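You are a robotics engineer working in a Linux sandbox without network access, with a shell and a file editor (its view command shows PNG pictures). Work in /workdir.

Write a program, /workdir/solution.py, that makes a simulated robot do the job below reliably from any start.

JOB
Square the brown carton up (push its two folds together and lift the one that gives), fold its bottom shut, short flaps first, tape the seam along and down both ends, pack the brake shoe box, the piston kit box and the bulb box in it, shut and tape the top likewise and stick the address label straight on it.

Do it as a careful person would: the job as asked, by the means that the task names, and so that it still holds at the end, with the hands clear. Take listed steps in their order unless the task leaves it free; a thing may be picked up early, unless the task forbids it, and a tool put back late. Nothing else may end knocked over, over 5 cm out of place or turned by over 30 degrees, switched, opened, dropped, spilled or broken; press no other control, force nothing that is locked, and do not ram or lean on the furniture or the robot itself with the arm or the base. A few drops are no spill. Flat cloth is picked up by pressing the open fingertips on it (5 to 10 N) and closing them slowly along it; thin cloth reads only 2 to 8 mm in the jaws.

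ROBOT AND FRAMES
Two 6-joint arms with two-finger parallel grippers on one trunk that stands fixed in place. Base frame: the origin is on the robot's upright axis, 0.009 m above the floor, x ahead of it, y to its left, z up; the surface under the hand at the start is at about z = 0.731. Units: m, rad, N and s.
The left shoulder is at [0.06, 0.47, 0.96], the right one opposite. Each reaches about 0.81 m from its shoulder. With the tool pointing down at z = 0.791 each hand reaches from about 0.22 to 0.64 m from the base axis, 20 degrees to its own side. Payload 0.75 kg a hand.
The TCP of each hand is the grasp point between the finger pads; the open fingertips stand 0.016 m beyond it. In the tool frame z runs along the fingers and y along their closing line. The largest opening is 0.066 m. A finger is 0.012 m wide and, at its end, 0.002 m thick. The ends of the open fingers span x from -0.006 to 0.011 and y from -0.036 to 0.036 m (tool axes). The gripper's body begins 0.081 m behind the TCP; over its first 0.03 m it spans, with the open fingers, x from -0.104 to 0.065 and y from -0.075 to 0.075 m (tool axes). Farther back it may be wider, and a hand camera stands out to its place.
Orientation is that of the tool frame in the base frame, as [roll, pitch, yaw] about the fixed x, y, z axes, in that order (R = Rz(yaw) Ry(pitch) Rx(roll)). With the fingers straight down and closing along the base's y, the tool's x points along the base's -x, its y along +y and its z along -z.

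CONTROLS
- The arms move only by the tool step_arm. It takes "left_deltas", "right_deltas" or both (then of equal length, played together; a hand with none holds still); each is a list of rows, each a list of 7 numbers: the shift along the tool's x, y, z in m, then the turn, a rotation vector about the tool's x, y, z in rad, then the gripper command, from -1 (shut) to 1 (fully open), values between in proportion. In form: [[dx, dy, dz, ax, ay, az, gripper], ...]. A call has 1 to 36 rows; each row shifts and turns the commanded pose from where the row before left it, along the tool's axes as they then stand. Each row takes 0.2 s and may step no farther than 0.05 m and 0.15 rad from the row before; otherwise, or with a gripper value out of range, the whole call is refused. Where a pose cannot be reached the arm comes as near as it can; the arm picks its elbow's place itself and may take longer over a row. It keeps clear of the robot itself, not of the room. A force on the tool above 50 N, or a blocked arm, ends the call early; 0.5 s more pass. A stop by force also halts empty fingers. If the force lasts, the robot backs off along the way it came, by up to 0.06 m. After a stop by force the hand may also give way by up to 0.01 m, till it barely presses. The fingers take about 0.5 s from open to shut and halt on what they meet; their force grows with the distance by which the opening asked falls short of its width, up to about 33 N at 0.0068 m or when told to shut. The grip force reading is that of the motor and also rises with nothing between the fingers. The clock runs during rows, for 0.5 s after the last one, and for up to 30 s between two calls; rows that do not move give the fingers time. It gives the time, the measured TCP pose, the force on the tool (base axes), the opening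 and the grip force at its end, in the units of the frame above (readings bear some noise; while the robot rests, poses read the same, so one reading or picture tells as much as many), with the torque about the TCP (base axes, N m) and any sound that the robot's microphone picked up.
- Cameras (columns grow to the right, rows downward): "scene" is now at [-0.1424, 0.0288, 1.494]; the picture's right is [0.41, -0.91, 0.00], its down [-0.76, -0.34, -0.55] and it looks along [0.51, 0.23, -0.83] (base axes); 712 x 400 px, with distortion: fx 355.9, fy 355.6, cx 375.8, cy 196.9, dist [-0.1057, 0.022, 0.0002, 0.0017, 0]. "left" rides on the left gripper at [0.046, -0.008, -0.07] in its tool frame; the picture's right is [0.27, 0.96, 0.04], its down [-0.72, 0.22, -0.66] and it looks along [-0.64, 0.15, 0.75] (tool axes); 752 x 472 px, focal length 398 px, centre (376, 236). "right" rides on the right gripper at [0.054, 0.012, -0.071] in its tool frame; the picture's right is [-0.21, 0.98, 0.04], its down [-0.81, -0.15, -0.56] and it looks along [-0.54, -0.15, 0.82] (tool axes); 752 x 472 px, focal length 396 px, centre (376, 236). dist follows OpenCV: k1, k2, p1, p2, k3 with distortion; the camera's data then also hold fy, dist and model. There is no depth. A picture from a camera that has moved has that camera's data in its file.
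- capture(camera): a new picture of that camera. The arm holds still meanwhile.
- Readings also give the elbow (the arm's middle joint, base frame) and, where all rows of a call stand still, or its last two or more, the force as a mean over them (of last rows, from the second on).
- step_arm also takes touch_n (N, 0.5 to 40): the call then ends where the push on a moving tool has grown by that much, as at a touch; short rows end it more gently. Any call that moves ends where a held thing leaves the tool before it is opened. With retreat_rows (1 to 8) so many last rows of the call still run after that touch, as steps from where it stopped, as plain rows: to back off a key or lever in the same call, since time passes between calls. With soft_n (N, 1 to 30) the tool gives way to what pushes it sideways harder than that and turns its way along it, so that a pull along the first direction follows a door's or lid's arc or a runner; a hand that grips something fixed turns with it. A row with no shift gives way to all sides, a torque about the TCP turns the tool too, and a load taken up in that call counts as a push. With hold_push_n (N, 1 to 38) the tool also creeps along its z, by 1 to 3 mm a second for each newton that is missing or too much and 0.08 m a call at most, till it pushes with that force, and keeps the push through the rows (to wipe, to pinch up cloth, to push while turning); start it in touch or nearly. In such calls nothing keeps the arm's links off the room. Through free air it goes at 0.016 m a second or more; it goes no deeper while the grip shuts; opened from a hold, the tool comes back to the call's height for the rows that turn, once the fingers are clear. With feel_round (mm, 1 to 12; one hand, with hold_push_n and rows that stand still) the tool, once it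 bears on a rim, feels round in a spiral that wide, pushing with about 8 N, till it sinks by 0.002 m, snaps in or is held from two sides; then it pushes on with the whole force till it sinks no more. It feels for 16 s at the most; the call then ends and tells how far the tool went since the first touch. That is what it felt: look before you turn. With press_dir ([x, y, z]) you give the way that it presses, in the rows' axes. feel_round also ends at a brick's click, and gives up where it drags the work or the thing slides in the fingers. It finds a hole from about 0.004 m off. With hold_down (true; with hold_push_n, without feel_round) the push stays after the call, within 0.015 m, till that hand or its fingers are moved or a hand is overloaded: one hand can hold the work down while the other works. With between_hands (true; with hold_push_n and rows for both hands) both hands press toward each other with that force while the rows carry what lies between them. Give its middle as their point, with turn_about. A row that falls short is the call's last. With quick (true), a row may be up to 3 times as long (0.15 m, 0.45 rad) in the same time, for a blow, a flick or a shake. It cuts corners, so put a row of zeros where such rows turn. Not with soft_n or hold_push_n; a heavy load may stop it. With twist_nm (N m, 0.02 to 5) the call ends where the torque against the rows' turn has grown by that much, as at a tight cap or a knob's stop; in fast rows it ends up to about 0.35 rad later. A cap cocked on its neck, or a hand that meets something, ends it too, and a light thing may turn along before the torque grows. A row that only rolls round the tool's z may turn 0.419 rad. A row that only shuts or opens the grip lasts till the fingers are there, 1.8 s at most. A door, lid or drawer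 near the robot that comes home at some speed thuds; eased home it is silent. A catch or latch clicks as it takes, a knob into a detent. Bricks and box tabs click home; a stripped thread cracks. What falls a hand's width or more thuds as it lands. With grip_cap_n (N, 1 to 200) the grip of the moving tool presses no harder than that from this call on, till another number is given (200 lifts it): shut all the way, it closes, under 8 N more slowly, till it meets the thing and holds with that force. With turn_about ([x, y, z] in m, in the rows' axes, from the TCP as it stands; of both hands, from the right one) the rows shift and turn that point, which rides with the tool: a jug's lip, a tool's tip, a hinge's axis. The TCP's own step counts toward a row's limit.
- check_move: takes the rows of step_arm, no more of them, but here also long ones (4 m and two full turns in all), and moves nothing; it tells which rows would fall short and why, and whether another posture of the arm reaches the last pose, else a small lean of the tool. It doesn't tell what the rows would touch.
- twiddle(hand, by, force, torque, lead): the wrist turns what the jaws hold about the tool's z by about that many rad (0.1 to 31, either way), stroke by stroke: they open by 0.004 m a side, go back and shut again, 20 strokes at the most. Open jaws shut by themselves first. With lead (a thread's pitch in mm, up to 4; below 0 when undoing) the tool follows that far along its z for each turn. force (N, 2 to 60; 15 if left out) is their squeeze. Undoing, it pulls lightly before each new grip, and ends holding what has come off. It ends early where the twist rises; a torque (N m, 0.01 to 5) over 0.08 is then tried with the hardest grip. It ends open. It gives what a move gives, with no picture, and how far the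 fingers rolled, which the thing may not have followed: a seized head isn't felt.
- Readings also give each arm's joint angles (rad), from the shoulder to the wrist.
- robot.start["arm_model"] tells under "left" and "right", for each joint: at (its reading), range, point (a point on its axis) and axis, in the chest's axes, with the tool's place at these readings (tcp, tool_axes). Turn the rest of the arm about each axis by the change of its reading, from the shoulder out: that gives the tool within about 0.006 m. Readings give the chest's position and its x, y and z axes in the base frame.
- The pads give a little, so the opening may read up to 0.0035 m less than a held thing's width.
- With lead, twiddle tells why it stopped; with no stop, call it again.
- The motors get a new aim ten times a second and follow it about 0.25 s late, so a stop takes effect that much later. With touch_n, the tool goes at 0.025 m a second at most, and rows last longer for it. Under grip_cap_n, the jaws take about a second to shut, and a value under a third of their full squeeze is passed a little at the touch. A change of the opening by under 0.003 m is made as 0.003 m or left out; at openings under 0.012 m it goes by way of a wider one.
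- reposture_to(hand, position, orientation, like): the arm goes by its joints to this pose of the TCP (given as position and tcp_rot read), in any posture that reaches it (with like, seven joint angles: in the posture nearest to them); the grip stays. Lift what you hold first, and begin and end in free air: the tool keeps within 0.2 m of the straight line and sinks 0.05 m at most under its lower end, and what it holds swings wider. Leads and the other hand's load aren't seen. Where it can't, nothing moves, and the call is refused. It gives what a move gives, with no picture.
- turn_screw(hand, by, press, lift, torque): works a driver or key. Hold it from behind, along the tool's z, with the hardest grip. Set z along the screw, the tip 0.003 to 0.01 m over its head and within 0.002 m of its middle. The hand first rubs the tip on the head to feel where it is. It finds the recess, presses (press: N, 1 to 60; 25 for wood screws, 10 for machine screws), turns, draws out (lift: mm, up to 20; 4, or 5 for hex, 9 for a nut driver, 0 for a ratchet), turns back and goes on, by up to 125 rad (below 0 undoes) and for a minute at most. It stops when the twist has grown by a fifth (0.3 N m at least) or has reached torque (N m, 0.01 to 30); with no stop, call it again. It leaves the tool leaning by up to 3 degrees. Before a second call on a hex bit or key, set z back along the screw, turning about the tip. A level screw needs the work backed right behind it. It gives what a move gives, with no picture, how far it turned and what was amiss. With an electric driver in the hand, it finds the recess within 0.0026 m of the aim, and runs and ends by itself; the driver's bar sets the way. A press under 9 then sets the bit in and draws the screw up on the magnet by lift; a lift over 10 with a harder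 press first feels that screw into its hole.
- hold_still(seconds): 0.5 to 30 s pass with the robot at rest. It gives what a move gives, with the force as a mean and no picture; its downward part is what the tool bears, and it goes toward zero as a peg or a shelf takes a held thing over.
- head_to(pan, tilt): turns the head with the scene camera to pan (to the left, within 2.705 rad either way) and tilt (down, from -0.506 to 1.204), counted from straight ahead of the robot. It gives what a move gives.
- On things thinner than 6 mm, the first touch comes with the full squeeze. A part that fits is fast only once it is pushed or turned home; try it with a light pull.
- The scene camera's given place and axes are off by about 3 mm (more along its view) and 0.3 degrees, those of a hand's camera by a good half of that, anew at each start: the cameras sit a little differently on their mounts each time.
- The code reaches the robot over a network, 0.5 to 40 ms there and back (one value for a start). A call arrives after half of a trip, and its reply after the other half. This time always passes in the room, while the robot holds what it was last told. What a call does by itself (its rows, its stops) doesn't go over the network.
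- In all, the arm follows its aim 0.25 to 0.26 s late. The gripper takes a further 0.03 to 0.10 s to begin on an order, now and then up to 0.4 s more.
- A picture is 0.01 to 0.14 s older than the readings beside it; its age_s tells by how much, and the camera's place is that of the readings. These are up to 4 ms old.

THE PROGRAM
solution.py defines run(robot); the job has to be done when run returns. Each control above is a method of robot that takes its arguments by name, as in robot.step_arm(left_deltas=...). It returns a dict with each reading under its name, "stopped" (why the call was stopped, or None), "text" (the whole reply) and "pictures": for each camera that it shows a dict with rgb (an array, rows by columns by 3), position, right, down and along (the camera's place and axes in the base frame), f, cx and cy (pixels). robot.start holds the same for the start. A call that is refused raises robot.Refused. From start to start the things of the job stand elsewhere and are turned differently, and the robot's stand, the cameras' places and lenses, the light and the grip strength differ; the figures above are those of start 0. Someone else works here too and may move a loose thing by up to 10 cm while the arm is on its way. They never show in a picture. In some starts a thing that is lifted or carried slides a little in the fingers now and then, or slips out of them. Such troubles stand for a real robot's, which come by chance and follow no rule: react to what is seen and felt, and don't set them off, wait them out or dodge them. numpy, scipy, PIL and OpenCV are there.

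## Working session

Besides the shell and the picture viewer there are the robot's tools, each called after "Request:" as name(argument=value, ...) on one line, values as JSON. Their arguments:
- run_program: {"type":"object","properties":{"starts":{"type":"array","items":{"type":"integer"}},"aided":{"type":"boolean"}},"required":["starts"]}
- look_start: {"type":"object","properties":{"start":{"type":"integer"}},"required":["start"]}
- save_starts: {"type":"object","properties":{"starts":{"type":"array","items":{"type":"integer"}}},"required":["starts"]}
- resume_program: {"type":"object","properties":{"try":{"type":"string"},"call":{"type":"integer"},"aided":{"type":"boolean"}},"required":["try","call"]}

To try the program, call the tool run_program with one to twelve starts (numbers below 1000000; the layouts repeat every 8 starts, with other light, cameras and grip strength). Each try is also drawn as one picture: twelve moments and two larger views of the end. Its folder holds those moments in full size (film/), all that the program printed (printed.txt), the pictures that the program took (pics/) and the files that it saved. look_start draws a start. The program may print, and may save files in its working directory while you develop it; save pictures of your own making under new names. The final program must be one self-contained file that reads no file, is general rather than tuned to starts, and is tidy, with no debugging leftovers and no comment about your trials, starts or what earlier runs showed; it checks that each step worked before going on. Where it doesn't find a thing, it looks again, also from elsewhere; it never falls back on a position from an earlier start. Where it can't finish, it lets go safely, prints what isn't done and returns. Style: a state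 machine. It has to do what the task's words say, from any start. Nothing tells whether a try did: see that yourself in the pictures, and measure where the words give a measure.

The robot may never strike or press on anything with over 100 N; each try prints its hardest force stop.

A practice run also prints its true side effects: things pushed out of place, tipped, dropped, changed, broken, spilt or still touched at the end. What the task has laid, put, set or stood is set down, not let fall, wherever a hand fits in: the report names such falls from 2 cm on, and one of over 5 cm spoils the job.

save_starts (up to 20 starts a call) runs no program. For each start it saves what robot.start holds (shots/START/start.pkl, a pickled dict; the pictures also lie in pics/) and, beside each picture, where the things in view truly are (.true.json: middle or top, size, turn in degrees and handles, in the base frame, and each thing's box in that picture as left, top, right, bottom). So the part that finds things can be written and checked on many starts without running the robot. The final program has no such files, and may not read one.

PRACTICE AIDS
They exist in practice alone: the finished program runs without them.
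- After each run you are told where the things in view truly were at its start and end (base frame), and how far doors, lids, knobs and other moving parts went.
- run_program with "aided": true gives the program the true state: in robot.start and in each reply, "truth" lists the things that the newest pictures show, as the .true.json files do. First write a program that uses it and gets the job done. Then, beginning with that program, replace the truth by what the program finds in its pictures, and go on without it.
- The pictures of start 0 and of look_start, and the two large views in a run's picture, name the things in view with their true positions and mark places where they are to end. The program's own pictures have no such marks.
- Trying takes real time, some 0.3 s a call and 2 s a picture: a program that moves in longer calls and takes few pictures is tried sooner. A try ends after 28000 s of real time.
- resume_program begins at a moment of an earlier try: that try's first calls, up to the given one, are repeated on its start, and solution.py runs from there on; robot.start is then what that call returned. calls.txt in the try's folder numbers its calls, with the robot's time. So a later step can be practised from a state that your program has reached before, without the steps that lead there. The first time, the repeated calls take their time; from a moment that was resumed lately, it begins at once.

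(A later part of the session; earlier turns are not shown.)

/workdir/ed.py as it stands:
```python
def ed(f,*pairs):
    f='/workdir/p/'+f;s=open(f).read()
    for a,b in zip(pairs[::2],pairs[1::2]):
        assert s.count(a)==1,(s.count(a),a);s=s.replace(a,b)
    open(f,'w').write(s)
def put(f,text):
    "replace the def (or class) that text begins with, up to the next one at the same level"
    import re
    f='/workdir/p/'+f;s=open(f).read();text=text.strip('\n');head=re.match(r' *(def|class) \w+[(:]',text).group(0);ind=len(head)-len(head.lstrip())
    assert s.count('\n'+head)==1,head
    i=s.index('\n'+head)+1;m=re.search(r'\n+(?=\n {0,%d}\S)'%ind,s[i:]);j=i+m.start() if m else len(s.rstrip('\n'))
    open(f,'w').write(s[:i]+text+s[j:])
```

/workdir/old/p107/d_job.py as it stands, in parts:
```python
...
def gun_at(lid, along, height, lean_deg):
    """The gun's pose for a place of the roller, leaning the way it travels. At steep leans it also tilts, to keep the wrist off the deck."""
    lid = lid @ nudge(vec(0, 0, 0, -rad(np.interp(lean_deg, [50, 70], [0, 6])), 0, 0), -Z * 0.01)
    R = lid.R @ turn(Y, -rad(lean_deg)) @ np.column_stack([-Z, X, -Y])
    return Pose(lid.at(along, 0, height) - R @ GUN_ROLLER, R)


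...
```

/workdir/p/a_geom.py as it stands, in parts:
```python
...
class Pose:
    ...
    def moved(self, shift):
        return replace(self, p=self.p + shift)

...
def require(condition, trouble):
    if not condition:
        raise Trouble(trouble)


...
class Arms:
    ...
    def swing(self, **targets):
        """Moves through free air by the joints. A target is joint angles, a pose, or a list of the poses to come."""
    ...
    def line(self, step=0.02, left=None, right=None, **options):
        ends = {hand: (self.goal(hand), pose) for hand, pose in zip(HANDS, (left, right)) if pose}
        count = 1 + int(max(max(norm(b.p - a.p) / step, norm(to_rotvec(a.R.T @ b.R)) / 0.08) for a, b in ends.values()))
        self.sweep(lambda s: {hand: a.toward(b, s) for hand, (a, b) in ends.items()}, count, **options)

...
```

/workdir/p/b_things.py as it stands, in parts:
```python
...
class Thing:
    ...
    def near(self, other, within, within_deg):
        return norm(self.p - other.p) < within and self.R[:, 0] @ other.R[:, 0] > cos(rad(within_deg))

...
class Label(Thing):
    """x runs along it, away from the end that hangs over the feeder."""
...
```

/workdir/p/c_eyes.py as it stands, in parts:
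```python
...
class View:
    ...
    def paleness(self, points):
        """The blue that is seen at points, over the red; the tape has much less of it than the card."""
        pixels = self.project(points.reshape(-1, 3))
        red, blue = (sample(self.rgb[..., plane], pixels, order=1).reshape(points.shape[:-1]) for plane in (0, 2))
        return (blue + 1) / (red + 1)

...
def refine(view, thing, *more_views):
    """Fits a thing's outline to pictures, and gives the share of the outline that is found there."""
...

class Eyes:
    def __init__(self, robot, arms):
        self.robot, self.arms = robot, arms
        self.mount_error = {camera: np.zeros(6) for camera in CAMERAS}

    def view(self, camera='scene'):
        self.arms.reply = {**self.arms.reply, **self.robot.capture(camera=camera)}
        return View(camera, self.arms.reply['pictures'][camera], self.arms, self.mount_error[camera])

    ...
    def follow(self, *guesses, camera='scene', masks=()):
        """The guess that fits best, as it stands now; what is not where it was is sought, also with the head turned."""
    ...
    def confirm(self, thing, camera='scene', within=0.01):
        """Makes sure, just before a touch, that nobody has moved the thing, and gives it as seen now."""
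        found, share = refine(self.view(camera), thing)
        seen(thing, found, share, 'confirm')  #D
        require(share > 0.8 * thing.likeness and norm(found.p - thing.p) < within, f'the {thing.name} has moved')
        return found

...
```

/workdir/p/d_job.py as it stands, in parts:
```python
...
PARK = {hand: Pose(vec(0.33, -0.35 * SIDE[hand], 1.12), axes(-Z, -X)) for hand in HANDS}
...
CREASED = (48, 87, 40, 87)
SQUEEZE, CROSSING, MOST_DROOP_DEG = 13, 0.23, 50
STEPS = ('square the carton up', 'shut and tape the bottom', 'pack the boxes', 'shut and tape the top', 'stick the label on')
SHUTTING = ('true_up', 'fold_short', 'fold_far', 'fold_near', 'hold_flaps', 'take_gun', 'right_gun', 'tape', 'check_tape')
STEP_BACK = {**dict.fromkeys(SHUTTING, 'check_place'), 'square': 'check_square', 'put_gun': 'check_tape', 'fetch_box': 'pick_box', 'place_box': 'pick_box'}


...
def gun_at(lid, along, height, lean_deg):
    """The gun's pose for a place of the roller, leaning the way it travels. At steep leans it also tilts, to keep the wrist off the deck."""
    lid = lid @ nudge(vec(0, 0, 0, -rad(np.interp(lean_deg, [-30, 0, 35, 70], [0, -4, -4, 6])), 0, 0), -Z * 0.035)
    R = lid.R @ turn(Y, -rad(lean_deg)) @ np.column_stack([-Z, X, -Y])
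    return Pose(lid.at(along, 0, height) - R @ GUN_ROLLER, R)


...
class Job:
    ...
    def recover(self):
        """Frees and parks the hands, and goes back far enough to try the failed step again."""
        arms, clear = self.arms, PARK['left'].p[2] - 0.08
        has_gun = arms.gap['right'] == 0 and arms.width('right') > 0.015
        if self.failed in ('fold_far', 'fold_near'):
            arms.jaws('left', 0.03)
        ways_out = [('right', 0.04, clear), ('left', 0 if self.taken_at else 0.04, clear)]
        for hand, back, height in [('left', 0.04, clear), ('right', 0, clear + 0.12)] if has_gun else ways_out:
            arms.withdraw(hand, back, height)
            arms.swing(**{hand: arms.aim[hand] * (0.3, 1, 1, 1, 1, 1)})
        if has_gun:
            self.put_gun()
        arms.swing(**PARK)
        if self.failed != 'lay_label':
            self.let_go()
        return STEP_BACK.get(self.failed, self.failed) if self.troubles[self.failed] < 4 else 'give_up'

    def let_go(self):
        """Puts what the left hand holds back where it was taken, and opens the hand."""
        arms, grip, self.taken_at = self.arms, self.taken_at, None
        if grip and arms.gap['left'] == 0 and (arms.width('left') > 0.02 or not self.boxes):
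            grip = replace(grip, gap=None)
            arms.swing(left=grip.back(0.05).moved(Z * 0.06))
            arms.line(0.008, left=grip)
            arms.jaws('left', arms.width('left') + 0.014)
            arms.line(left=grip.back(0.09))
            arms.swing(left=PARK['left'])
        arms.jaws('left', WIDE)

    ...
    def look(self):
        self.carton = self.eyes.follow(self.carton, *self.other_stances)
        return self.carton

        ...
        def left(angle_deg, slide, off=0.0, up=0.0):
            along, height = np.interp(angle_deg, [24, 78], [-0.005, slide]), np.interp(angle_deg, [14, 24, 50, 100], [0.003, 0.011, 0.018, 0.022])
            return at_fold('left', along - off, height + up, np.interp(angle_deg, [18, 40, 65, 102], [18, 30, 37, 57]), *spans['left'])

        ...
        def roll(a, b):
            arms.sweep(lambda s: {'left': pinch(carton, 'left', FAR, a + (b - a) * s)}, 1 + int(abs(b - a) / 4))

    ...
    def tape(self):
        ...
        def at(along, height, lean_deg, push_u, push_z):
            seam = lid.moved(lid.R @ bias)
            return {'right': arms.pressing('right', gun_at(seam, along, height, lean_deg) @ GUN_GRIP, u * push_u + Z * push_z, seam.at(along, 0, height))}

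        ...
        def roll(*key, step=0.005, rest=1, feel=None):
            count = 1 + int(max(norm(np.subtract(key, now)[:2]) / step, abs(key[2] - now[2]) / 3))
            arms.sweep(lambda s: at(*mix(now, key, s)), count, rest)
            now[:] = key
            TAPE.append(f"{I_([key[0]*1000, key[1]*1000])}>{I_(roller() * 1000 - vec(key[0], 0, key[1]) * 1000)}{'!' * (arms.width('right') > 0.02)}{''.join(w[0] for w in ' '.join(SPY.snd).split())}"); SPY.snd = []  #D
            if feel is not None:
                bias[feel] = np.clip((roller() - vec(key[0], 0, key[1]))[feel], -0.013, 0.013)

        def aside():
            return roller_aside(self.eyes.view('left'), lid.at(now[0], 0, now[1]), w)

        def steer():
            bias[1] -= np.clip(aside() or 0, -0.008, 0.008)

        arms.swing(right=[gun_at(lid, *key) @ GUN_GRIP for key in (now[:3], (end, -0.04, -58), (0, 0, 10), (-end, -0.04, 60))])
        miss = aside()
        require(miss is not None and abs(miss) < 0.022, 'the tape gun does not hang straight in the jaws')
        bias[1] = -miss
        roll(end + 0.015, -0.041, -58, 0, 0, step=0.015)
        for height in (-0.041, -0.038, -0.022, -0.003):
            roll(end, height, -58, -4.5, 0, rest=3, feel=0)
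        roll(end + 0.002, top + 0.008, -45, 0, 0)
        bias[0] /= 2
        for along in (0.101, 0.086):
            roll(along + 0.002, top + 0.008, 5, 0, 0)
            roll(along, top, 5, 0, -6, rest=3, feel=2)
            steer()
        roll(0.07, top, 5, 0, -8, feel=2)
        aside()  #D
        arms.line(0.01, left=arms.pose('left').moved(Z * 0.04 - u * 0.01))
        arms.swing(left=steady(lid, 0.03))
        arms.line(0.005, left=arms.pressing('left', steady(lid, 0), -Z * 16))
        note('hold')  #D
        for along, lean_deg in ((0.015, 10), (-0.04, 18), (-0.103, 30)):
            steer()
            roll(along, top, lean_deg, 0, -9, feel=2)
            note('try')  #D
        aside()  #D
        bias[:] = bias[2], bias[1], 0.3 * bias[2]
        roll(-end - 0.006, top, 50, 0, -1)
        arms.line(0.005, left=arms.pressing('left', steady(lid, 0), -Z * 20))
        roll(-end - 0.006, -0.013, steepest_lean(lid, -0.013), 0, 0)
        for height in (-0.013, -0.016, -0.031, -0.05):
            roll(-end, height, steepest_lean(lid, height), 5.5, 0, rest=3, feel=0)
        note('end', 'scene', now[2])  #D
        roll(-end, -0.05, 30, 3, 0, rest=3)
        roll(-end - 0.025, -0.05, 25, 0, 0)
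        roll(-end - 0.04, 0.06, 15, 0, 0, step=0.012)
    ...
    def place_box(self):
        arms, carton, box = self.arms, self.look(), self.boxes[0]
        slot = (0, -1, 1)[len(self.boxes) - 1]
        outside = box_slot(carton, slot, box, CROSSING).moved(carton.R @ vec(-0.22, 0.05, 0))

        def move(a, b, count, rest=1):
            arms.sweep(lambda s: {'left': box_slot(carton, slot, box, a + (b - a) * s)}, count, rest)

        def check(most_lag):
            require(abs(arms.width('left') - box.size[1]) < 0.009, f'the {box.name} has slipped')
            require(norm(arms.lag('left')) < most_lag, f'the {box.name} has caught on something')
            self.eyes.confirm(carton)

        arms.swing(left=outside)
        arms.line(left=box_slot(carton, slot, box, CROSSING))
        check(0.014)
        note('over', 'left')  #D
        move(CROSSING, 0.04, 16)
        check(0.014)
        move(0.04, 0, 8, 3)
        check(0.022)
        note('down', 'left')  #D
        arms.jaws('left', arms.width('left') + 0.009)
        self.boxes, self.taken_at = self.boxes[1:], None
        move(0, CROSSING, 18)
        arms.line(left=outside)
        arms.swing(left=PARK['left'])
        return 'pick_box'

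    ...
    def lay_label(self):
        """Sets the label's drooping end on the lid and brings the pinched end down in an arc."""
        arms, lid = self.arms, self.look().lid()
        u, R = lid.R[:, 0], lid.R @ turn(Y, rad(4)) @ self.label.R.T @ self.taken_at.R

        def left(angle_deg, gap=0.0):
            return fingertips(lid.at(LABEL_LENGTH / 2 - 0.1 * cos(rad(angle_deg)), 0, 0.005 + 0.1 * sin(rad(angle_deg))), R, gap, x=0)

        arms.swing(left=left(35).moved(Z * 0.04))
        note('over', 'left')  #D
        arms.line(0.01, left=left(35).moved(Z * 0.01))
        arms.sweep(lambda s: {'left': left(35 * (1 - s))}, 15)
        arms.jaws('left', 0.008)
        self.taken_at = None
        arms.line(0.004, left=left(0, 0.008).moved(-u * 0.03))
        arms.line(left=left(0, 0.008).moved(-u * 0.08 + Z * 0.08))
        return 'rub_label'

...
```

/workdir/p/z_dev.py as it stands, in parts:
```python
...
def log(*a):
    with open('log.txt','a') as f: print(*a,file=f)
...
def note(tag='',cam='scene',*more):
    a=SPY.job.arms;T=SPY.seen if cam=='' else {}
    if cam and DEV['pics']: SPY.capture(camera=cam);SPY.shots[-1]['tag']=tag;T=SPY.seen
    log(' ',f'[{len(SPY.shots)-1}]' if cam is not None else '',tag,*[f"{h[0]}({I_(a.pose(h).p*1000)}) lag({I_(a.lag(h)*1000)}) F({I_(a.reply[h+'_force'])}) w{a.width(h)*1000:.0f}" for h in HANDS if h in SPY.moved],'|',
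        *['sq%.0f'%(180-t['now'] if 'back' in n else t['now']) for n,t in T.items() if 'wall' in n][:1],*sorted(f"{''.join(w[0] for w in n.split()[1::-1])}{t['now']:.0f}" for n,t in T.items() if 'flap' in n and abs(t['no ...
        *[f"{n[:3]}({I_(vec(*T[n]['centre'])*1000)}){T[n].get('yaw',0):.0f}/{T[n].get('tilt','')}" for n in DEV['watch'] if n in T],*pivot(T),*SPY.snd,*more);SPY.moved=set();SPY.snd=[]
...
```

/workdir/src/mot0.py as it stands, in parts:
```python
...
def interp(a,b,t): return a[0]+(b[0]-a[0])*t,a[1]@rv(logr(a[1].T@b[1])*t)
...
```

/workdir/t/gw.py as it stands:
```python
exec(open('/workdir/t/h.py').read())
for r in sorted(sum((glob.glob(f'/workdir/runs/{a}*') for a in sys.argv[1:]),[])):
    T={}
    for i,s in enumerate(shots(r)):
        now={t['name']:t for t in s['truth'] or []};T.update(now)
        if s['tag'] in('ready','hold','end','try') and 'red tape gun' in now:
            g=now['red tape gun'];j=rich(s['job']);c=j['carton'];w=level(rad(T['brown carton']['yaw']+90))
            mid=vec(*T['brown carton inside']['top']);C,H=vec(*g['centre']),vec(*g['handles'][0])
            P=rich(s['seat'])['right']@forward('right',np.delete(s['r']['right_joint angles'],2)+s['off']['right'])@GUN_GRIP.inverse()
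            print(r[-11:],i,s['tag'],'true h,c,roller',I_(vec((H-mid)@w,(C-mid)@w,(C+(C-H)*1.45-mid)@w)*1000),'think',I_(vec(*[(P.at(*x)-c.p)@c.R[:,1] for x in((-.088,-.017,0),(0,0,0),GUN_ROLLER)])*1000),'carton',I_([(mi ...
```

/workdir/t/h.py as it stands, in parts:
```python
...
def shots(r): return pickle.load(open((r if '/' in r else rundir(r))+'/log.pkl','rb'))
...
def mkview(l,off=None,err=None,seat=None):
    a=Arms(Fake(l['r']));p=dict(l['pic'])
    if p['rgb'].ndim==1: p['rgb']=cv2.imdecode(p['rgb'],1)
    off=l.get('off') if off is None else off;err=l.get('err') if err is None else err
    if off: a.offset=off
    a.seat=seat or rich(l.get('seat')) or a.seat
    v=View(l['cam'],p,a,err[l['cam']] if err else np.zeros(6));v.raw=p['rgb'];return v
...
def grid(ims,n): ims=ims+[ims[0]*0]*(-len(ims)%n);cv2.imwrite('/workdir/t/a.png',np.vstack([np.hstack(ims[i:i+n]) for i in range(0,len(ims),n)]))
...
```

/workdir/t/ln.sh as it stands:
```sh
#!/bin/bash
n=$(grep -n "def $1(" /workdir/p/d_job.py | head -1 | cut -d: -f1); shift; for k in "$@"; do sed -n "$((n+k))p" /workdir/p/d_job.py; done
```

Request:
resume_program(try="107_start27", call=204, aided=true)

```text
start 27: the program ran to its end; ended at 444 s after 44 calls; force stops 0; side effects: pa gun is still touched; picture: runs/111_start27/film.png
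truly, at the start (base frame, m): brake shoe box middle [0.302, 0.265, 0.755], turned -77.0 degrees; brown carton inside top [0.383, 0.041, 0.811], turned -87.0 degrees; piston kit box middle [0.388, 0.317, 0.757], turned -77.0 degrees; bulb box middle [0.465, 0.276, 0.753], turned -92.0 degrees; address label middle [0.573, 0.283, 0.808], turned -82.0 degrees; brown carton back bottom flap middle [0.348, -0.111, 0.744], turned to 0.0 degrees (shut 90.0, open 0.0); brown carton front bottom flap middle [0.339, 0.038, 0.735], turned to 0.0 degrees (shut 90.0, open 0.0); brown carton back wall middle [0.436, -0.106, 0.744], turned to 178.0 degrees (shut 90.0, open 0.0); brown carton left bottom flap middle [0.341, 0.074, 0.741], turned to 0.0 degrees (shut 90.0, open 0.0); brown carton left wall middle [0.426, 0.078, 0.741], turned to 2.0 degrees (shut 90.0, open 0.0); brown carton back top flap middle [0.525, -0.101, 0.744], turned to 0.0 degrees (shut 90.0, open 0.0); brown carton front top flap middle [0.517, 0.048, 0.735], turned to 0.0 degrees (shut 90.0, open 0.0); brown carton left top flap middle [0.511, 0.083, 0.741], turned to 0.0 degrees (shut 90.0, open 0.0); label feeder middle [0.598, 0.287, 0.77], turned -82.0 degrees; carton leaflet middle [0.701, -0.019, 0.866], turned -90.0 degrees
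truly, at the end (base frame, m): brown carton middle [0.301, -0.132, 0.859], turned -63.0 degrees; brake shoe box middle [0.302, 0.265, 0.755], turned -77.0 degrees; brown carton inside top [0.369, -0.097, 0.904], turned -63.0 degrees; piston kit box middle [0.388, 0.317, 0.757], turned -77.0 degrees; bulb box middle [0.465, 0.276, 0.753], turned -92.0 degrees; address label middle [0.573, 0.283, 0.808], turned -82.0 degrees; brown carton left bottom flap middle [0.336, -0.031, 0.906], turned to 90.0 degrees (shut 90.0, open 0.0); brown carton back bottom flap middle [0.404, -0.08, 0.91], turned to 90.3 degrees (shut 90.0, open 0.0); red tape gun middle [0.413, -0.247, 1.148], turned 109.0 degrees; brown carton left wall middle [0.319, 0.003, 0.859], turned to 89.8 degrees (shut 90.0, open 0.0); brown carton back wall middle [0.438, -0.062, 0.859], turned to 90.2 degrees (shut 90.0, open 0.0); brown carton front bottom flap middle [0.335, -0.115, 0.91], turned to 90.3 degrees (shut 90.0, open 0.0); brown carton right bottom flap middle [0.403, -0.163, 0.906], turned to 90.0 degrees (shut 90.0, open 0.0); brown carton left top flap middle [0.319, 0.003, 0.774], turned to -0.0 degrees (shut 90.0, open 0.0); brown carton back top flap middle [0.438, -0.062, 0.771], turned to 0.4 degrees (shut 90.0, open 0.0); brown carton front top flap middle [0.301, -0.131, 0.771], turned to 1.3 degrees (shut 90.0, open 0.0)
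truly, parts that move: brown carton back bottom flap turns from 90 (shut) to 0 (open) degrees: 0 at the start, 0 to 90.3 on the way, 90.3 at the end; brown carton front bottom flap turns from 90 (shut) to 0 (open) degrees: 0 at the start, 0 to 90.3 on the way, 90.3 at the end; brown carton back wall turns from 90 (shut) to 0 (open) degrees: 178 at the start, 90.2 to 178 on the way, 90.2 at the end; brown carton left bottom flap turns from 90 (shut) to 0 (open) degrees: 0 at the start, 0 to 90 on the way, 90 at the end; brown carton left wall turns from 90 (shut) to 0 (open) degrees: 2 at the start, 2 to 89.8 on the way, 89.8 at the end; brown carton back top flap turns from 90 (shut) to 0 (open) degrees: 0 at the start, -0.5 to 0.4 on the way, 0.4 at the end; brown carton front top flap turns from 90 (shut) to 0 (open) degrees: 0 at the start, 0 to 2.5 on the way, 1.3 at the end; brown carton left top flap turns from 90 (shut) to 0 (open) degrees: 0 at the start, 0 to 0 on the way, -0 at the end
```

```bash
cd /workdir && ./LG 111_start27 0 9 600 | sed 's/| sq.*droop/droop/' | grep -v "aside -25"; python3 t/gw.py 111
```

```text
== 0 tape
  [0] look carto(374,-100,857,-63) by(0,0,0) 89,90,89,97,90,5 0.93 droop1
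  aside 6 0.26
  aside -9 0.21
  aside -7 0.21
  aside -4 0.21
  [5] hold l(394,13,925) lag(0,5,-30) w0 r(415,-172,1149) lag(1,1,-12) w18 droop-2
  [7] try r(382,-108,1149) lag(1,2,-14) w18 droop-3
  aside -8 0.01
  [9] try r(344,-31,1145) lag(1,2,-15) w18 droop-5
  aside -5 0.0
  [11] try r(297,66,1129) lag(-1,2,-14) w19 droop-6
  [13] end l(395,11,926) lag(-2,9,-37) w0 r(248,204,933) lag(14,-4,1) w19 droop-6 78
  roll 142,-41>1,-4,-1 126,-41>0,-5,-3r 126,-38>-1,-6,-3 126,-22>-2,-6,-3r 126,-3>-2,-6,-5 128,20>-3,-6,0r 103,20>-1,-9,0 101,12>1,-6,6r 88,20>-1,-2,8 86,12>1,-3,5r 70,12>3,8,5 15,12>3,6,4rr -40,12>3,5,3 -103,12>4,4,-1s -132,12>-3,8,-4 -132,-13>0,12,-1 -126,-13>5,13,-9 -126,-16>7,9,-21 -126,-31>8,9,-8 -126,-50>8,6,-2 -126,-50>9,12,7 -152,-50>9,11,0 -166,60>10,3,2 100,100>7,0,-1
== 1 put_gun
111_start27 5 hold true h,c,roller -18,-14,-9 think -10,-3,8 carton -6 c uz err 1,-48 {'yaw': -41.0, 'tilt': 93} -63
111_start27 7 try true h,c,roller -20,-18,-16 think -10,-4,6 carton -6 c uz err 0,-47 {'yaw': -58.0, 'tilt': 92} -63
111_start27 9 try true h,c,roller -20,-24,-28 think -9,-5,5 carton -6 c uz err 0,-47 {'yaw': -69.0, 'tilt': 90} -63
111_start27 11 try true h,c,roller -20,-26,-35 think -6,-3,4 carton -6 c uz err 0,-45 {'yaw': -69.0, 'tilt': 89} -63
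111_start27 13 end true h,c,roller 1,-8,-22 think 13,14,6 carton -4 c uz err -3,-53 {'yaw': -70.0, 'tilt': 87} -63
```

```bash
cd /workdir && cat > /tmp/e.py <<'EOF'
from ed import *
ed('d_job.py',"np.interp(lean_deg, [-30, 0, 35, 70], [0, -4, -4, 6])","np.interp(lean_deg, [50, 70], [0, 6])",
'''        def steer():
            bias[1] -= np.clip(aside() or 0, -0.008, 0.008)

''','',
"        bias[1] = -miss\n","        bias[1] = ROLLER_DRIFT - 0.7 * miss\n",
'''            steer()
        roll(0.07, top, 5, 0, -8, feel=2)
        aside()  #D
''','''        for along in (0.075, 0.05):
            bias[1] -= 0.7 * (aside() or 0)
            roll(along, top, 5, 0, -8, feel=2)
        bias[1] -= 0.7 * (aside() or 0)
''',
'''        for along, lean_deg in ((0.015, 10), (-0.04, 18), (-0.103, 30)):
            steer()
            roll(along, top, lean_deg, 0, -9, feel=2)
            note('try')  #D
        aside()  #D
        bias[:] = bias[2], bias[1], 0.3 * bias[2]
''','''        for along in (0, -0.06, -0.103):
            bias[1] += ROLLER_DRIFT / 3
            roll(along, top, 8, 0, -9, feel=2)
        note('try')  #D
        roll(-0.107, top + 0.002, 20, 0, 0)
        bias[:] = bias[2], bias[1], 0.3 * bias[2]
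''',"SQUEEZE, CROSSING, MOST_DROOP_DEG = 13, 0.23, 50","SQUEEZE, CROSSING, MOST_DROOP_DEG, ROLLER_DRIFT = 13, 0.23, 50, 0.005")
EOF
python3 - < /tmp/e.py; ./mk2 -r 107_start27 -i 11 -stop tip_over
```

```text
resume 107_start27 call 204 tape
```

Request:
resume_program(try="107_start27", call=204, aided=true)

```text
start 27: the program ran to its end; ended at 489 s after 56 calls; force stops 0; side effects: none; picture: runs/112_start27/film.png
truly, at the start (base frame, m): brake shoe box middle [0.302, 0.265, 0.755], turned -77.0 degrees; brown carton inside top [0.383, 0.041, 0.811], turned -87.0 degrees; piston kit box middle [0.388, 0.317, 0.757], turned -77.0 degrees; bulb box middle [0.465, 0.276, 0.753], turned -92.0 degrees; address label middle [0.573, 0.283, 0.808], turned -82.0 degrees; brown carton back bottom flap middle [0.348, -0.111, 0.744], turned to 0.0 degrees (shut 90.0, open 0.0); brown carton front bottom flap middle [0.339, 0.038, 0.735], turned to 0.0 degrees (shut 90.0, open 0.0); brown carton back wall middle [0.436, -0.106, 0.744], turned to 178.0 degrees (shut 90.0, open 0.0); brown carton left bottom flap middle [0.341, 0.074, 0.741], turned to 0.0 degrees (shut 90.0, open 0.0); brown carton left wall middle [0.426, 0.078, 0.741], turned to 2.0 degrees (shut 90.0, open 0.0); brown carton back top flap middle [0.525, -0.101, 0.744], turned to 0.0 degrees (shut 90.0, open 0.0); brown carton front top flap middle [0.517, 0.048, 0.735], turned to 0.0 degrees (shut 90.0, open 0.0); brown carton left top flap middle [0.511, 0.083, 0.741], turned to 0.0 degrees (shut 90.0, open 0.0); label feeder middle [0.598, 0.287, 0.77], turned -82.0 degrees; carton leaflet middle [0.701, -0.019, 0.866], turned -90.0 degrees
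truly, at the end (base frame, m): brown carton middle [0.3, -0.13, 0.859], turned -64.0 degrees; brake shoe box middle [0.302, 0.265, 0.755], turned -77.0 degrees; brown carton inside top [0.368, -0.096, 0.904], turned -64.0 degrees; piston kit box middle [0.388, 0.317, 0.757], turned -77.0 degrees; bulb box middle [0.465, 0.276, 0.753], turned -92.0 degrees; address label middle [0.573, 0.283, 0.808], turned -82.0 degrees; brown carton right bottom flap middle [0.401, -0.162, 0.906], turned to 90.0 degrees (shut 90.0, open 0.0); brown carton front bottom flap middle [0.334, -0.113, 0.91], turned to 90.2 degrees (shut 90.0, open 0.0); brown carton right wall middle [0.418, -0.196, 0.859], turned to 89.8 degrees (shut 90.0, open 0.0); brown carton back bottom flap middle [0.403, -0.079, 0.91], turned to 90.3 degrees (shut 90.0, open 0.0); brown carton left bottom flap middle [0.336, -0.03, 0.906], turned to 90.0 degrees (shut 90.0, open 0.0); brown carton right top flap middle [0.418, -0.196, 0.774], turned to 0.0 degrees (shut 90.0, open 0.0); brown carton back wall middle [0.438, -0.062, 0.859], turned to 90.2 degrees (shut 90.0, open 0.0); brown carton front top flap middle [0.3, -0.129, 0.771], turned to 1.0 degrees (shut 90.0, open 0.0); red tape gun middle [0.504, -0.396, 0.762], turned -5.0 degrees; brown carton left wall middle [0.319, 0.005, 0.859], turned to 89.8 degrees (shut 90.0, open 0.0)
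truly, parts that move: brown carton back bottom flap turns from 90 (shut) to 0 (open) degrees: 0 at the start, 0 to 90.3 on the way, 90.3 at the end; brown carton front bottom flap turns from 90 (shut) to 0 (open) degrees: 0 at the start, 0 to 90.3 on the way, 90.2 at the end; brown carton back wall turns from 90 (shut) to 0 (open) degrees: 178 at the start, 90.2 to 178 on the way, 90.2 at the end; brown carton left bottom flap turns from 90 (shut) to 0 (open) degrees: 0 at the start, 0 to 90 on the way, 90 at the end; brown carton left wall turns from 90 (shut) to 0 (open) degrees: 2 at the start, 2 to 89.8 on the way, 89.8 at the end; brown carton back top flap turns from 90 (shut) to 0 (open) degrees: 0 at the start, 0 to 1 on the way, 1 at the end; brown carton front top flap turns from 90 (shut) to 0 (open) degrees: 0 at the start, 0 to 2.5 on the way, 1 at the end; brown carton left top flap turns from 90 (shut) to 0 (open) degrees: 0 at the start, 0 to 0 on the way, -0 at the end
```

```bash
cd /workdir && ./LG 112_start27 0 9 700 | sed 's/| sq.*droop/droop/' | grep -v "aside -25"; python3 t/gw.py 112
```

```text
== 0 tape
  [0] look carto(374,-100,857,-63) by(0,0,0) 89,90,89,97,90,5 0.93 droop1
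  aside 4 0.25
  aside -5 0.21
  aside -1 0.22
  aside -1 0.22
  [5] hold l(393,12,925) lag(0,5,-30) w0 r(421,-146,1148) lag(0,0,-12) w18 droop-1
  [6] try r(351,1,1149) lag(1,2,-18) w18 droop-2
  [7] end l(395,11,926) lag(-2,9,-37) w0 r(250,210,933) lag(13,-4,1) w19 droop-0 78
  roll 142,-41>1,3,-1 126,-41>0,3,-1r 126,-38>-2,1,-3 126,-22>-2,1,-3 126,-3>-3,1,-5r 128,20>-3,1,0 103,20>-3,3,-1 101,12>1,6,4r 88,20>-2,3,5 86,12>0,1,3r 75,12>3,7,4 50,12>3,9,4r 0,12>3,9,3r -60,12>4,12,4rr -103,12>3,13,4rr -107,14>-3,12,3 -132,12>2,11,-4 -132,-13>3,13,0 -126,-13>4,13,-9r -126,-16>4,12,-8 -126,-31>4,12,2r -126,-50>4,9,-1 -126,-50>5,14,5s -152,-50>3,11,-1 -166,60>4,11,2 100,100>4,12,1
== 1 put_gun
== 2 check_tape
  [8] look carto(375,-95,857,-63) by(1,5,0) 89,90,89,97,90,3 0.92 | sq90 bb90 bf90 bl90 br90 bro(300,-130,859)-64/90
  tape 46,47,46,46,46,45,45,46,45,45,46,46,45,46,46,46,46,46,46,46,46,46,46,46,46,46,46,46,46,47,47,47,46,47,47
  tape 59,60,59,60,60
  tape 63,63,64,63,64
== 3 tip_over
112_start27 5 hold true h,c,roller -1,-3,-6 think 8,8,8 carton -5 c uz err 1,-47 {'yaw': -68.0, 'tilt': 90} -63
112_start27 6 try true h,c,roller 1,-2,-6 think 13,12,13 carton -5 c uz err 1,-49 {'yaw': -68.0, 'tilt': 90} -63
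112_start27 7 end true h,c,roller 5,4,2 think 17,17,9 carton -4 c uz err 0,-53 {'yaw': -64.0, 'tilt': 89} -63
```

```bash
cd /workdir; cat > /tmp/l.py <<'EOF'
exec(open('/workdir/t/h.py').read())
ims=[]
for r in('107_start25','107_start29'):
    for s in shots(r):
        if s['tag'] in('before','pulled') or (s['tag']=='over' and not s['job']['boxes']): ims.append(cv2.resize(mkview(s).raw[...,::-1],(376,236),interpolation=cv2.INTER_AREA))
grid(ims,3)
EOF
python3 /tmp/l.py; tail -12 runs/107_start25/log.txt | cut -c1-200
```

```text
== 35 take_label call 551 t=1052
  [166] look carto(433,-95,800,-59) by(0,0,0) 90,90,89,112,90,90 0.92 l(329,350,1122) lag(1,0,-2) F(1,-1,-5) w66 r(330,-350,1120) lag(0,0,0) F(1,0,-6) w66 | sq89 tb90 tf90 tl90 tr90 bro(497,-47,801)-5
  [167] look label(551,300,823,-17) by(0,0,0) 0 1.00 | sq89 tb90 tf90 tl90 tr90 bro(497,-47,801)-59/90
  [168] look label(550,301,823,-17) by(0,1,-1) 0 0.97 l(511,314,974) lag(0,-1,-1) F(-12,2,-2) w66 | sq89 tb90 tf90 tl90 tr90 bro(497,-47,801)-59/90
  [169] before l(457,330,843) lag(1,-1,-2) F(-4,2,6) w20 | sq89 tb90 tf90 tl90 tr90 bro(497,-47,801)-59/90
  [170] pulled l(372,356,970) lag(0,1,1) F(9,-4,-5) w0 | sq89 tb90 tf90 tl90 tr90 bro(497,-47,801)-59/90
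== 36 lay_label call 565 t=1075
  [171] look carto(433,-95,800,-59) by(0,0,0) 90,90,89,117,90,90 0.94 | sq89 tb90 tf90 tl90 tr90 bro(497,-47,801)-59/90
  [172] over l(413,-61,963) lag(-1,0,-2) F(-6,10,1) w0 | sq89 tb90 tf90 tl90 tr90 bro(497,-47,801)-59/90
== 37 rub_label call 573 t=1089
  [173] look carto(427,-85,800,-59) by(-6,9,0) 90,90,88,122,90,90 0.93 l(364,25,942) lag(-2,-1,2) F(5,-8,-6) w8 | sq89 tb90 tf90 tl90 tr90 bro(491,-38,801)-59/90
== 38 done call 597 t=1130
```

View /workdir/t/a.png

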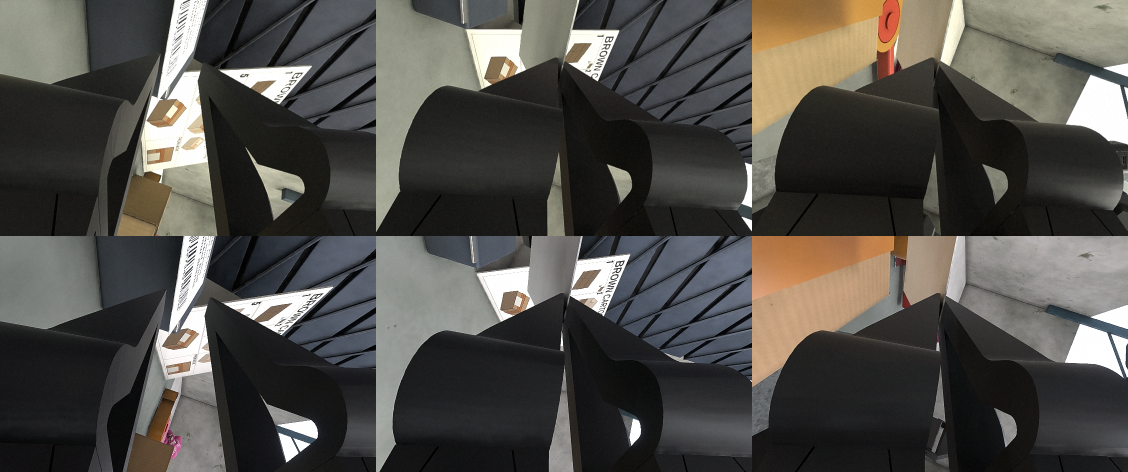

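```bash
cd /workdir && cat > /tmp/e.py <<'EOF'
from ed import *
ed('d_job.py',"""'fetch_box': 'pick_box', 'place_box': 'pick_box'}""","""
             'fetch_box': 'pick_box', 'place_box': 'pick_box', 'lay_label': 'find_label', 'check_label': 'rub_label'}""",
"'put_gun': 'check_tape', \n","'put_gun': 'check_tape',\n",
'''        note('over', 'left')  #D
        arms.line(0.01, left=left(35).moved(Z * 0.01))
''','''        self.eyes.confirm(self.carton)
        arms.line(0.01, left=left(35).moved(Z * 0.01))
        require(label_hangs(self.eyes.view(), lid), 'the label is not in the jaws')
''',
"arms.line(0.004, left=left(0, 0.008).moved(-u * 0.03))","arms.line(0.004, left=left(0, 0.008).moved(-u * 0.03 + Z * 0.004))",
'''        arms.swing(**PARK)
        return 'done'
''','''        arms.swing(**PARK)
        return 'check_label'

    def check_label(self):
        lid = self.look().lid()
        log('  feeder', refine(self.eyes.view(), self.label)[1])  #D
        require(self.eyes.follow(Label(lid.p, lid.R)).near(lid, 0.04, 8), 'the label does not lie straight on the lid')
        return 'done'

    def find_label(self):
        """After a trouble in laying it: the label is still on its feeder, in the jaws or on the lid."""
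        if refine(self.eyes.view(), self.label)[1] > 0.8:
            self.taken_at = None
            return 'take_label'
        return 'lay_label' if self.taken_at else 'rub_label'
''')
ed('c_eyes.py','''class Eyes:''','''def label_hangs(view, lid):
    """Whether something white hangs just over the lid's middle."""
    label, card = (np.median(view.paleness(np.linspace(lid.at(*a), lid.at(*b), 15)))
                   for a, b in (((0, 0, 0.05), (0.04, 0, 0.025)), ((0.03, -0.06, 0), (0.1, -0.06, 0))))
    log('  hangs', label, card)  #D
    return label > 1.2 * card


class Eyes:''')
EOF
python3 - < /tmp/e.py; cp -r p old/p113; ./mk2 -t 3 -q
```

```text
(no output)
```

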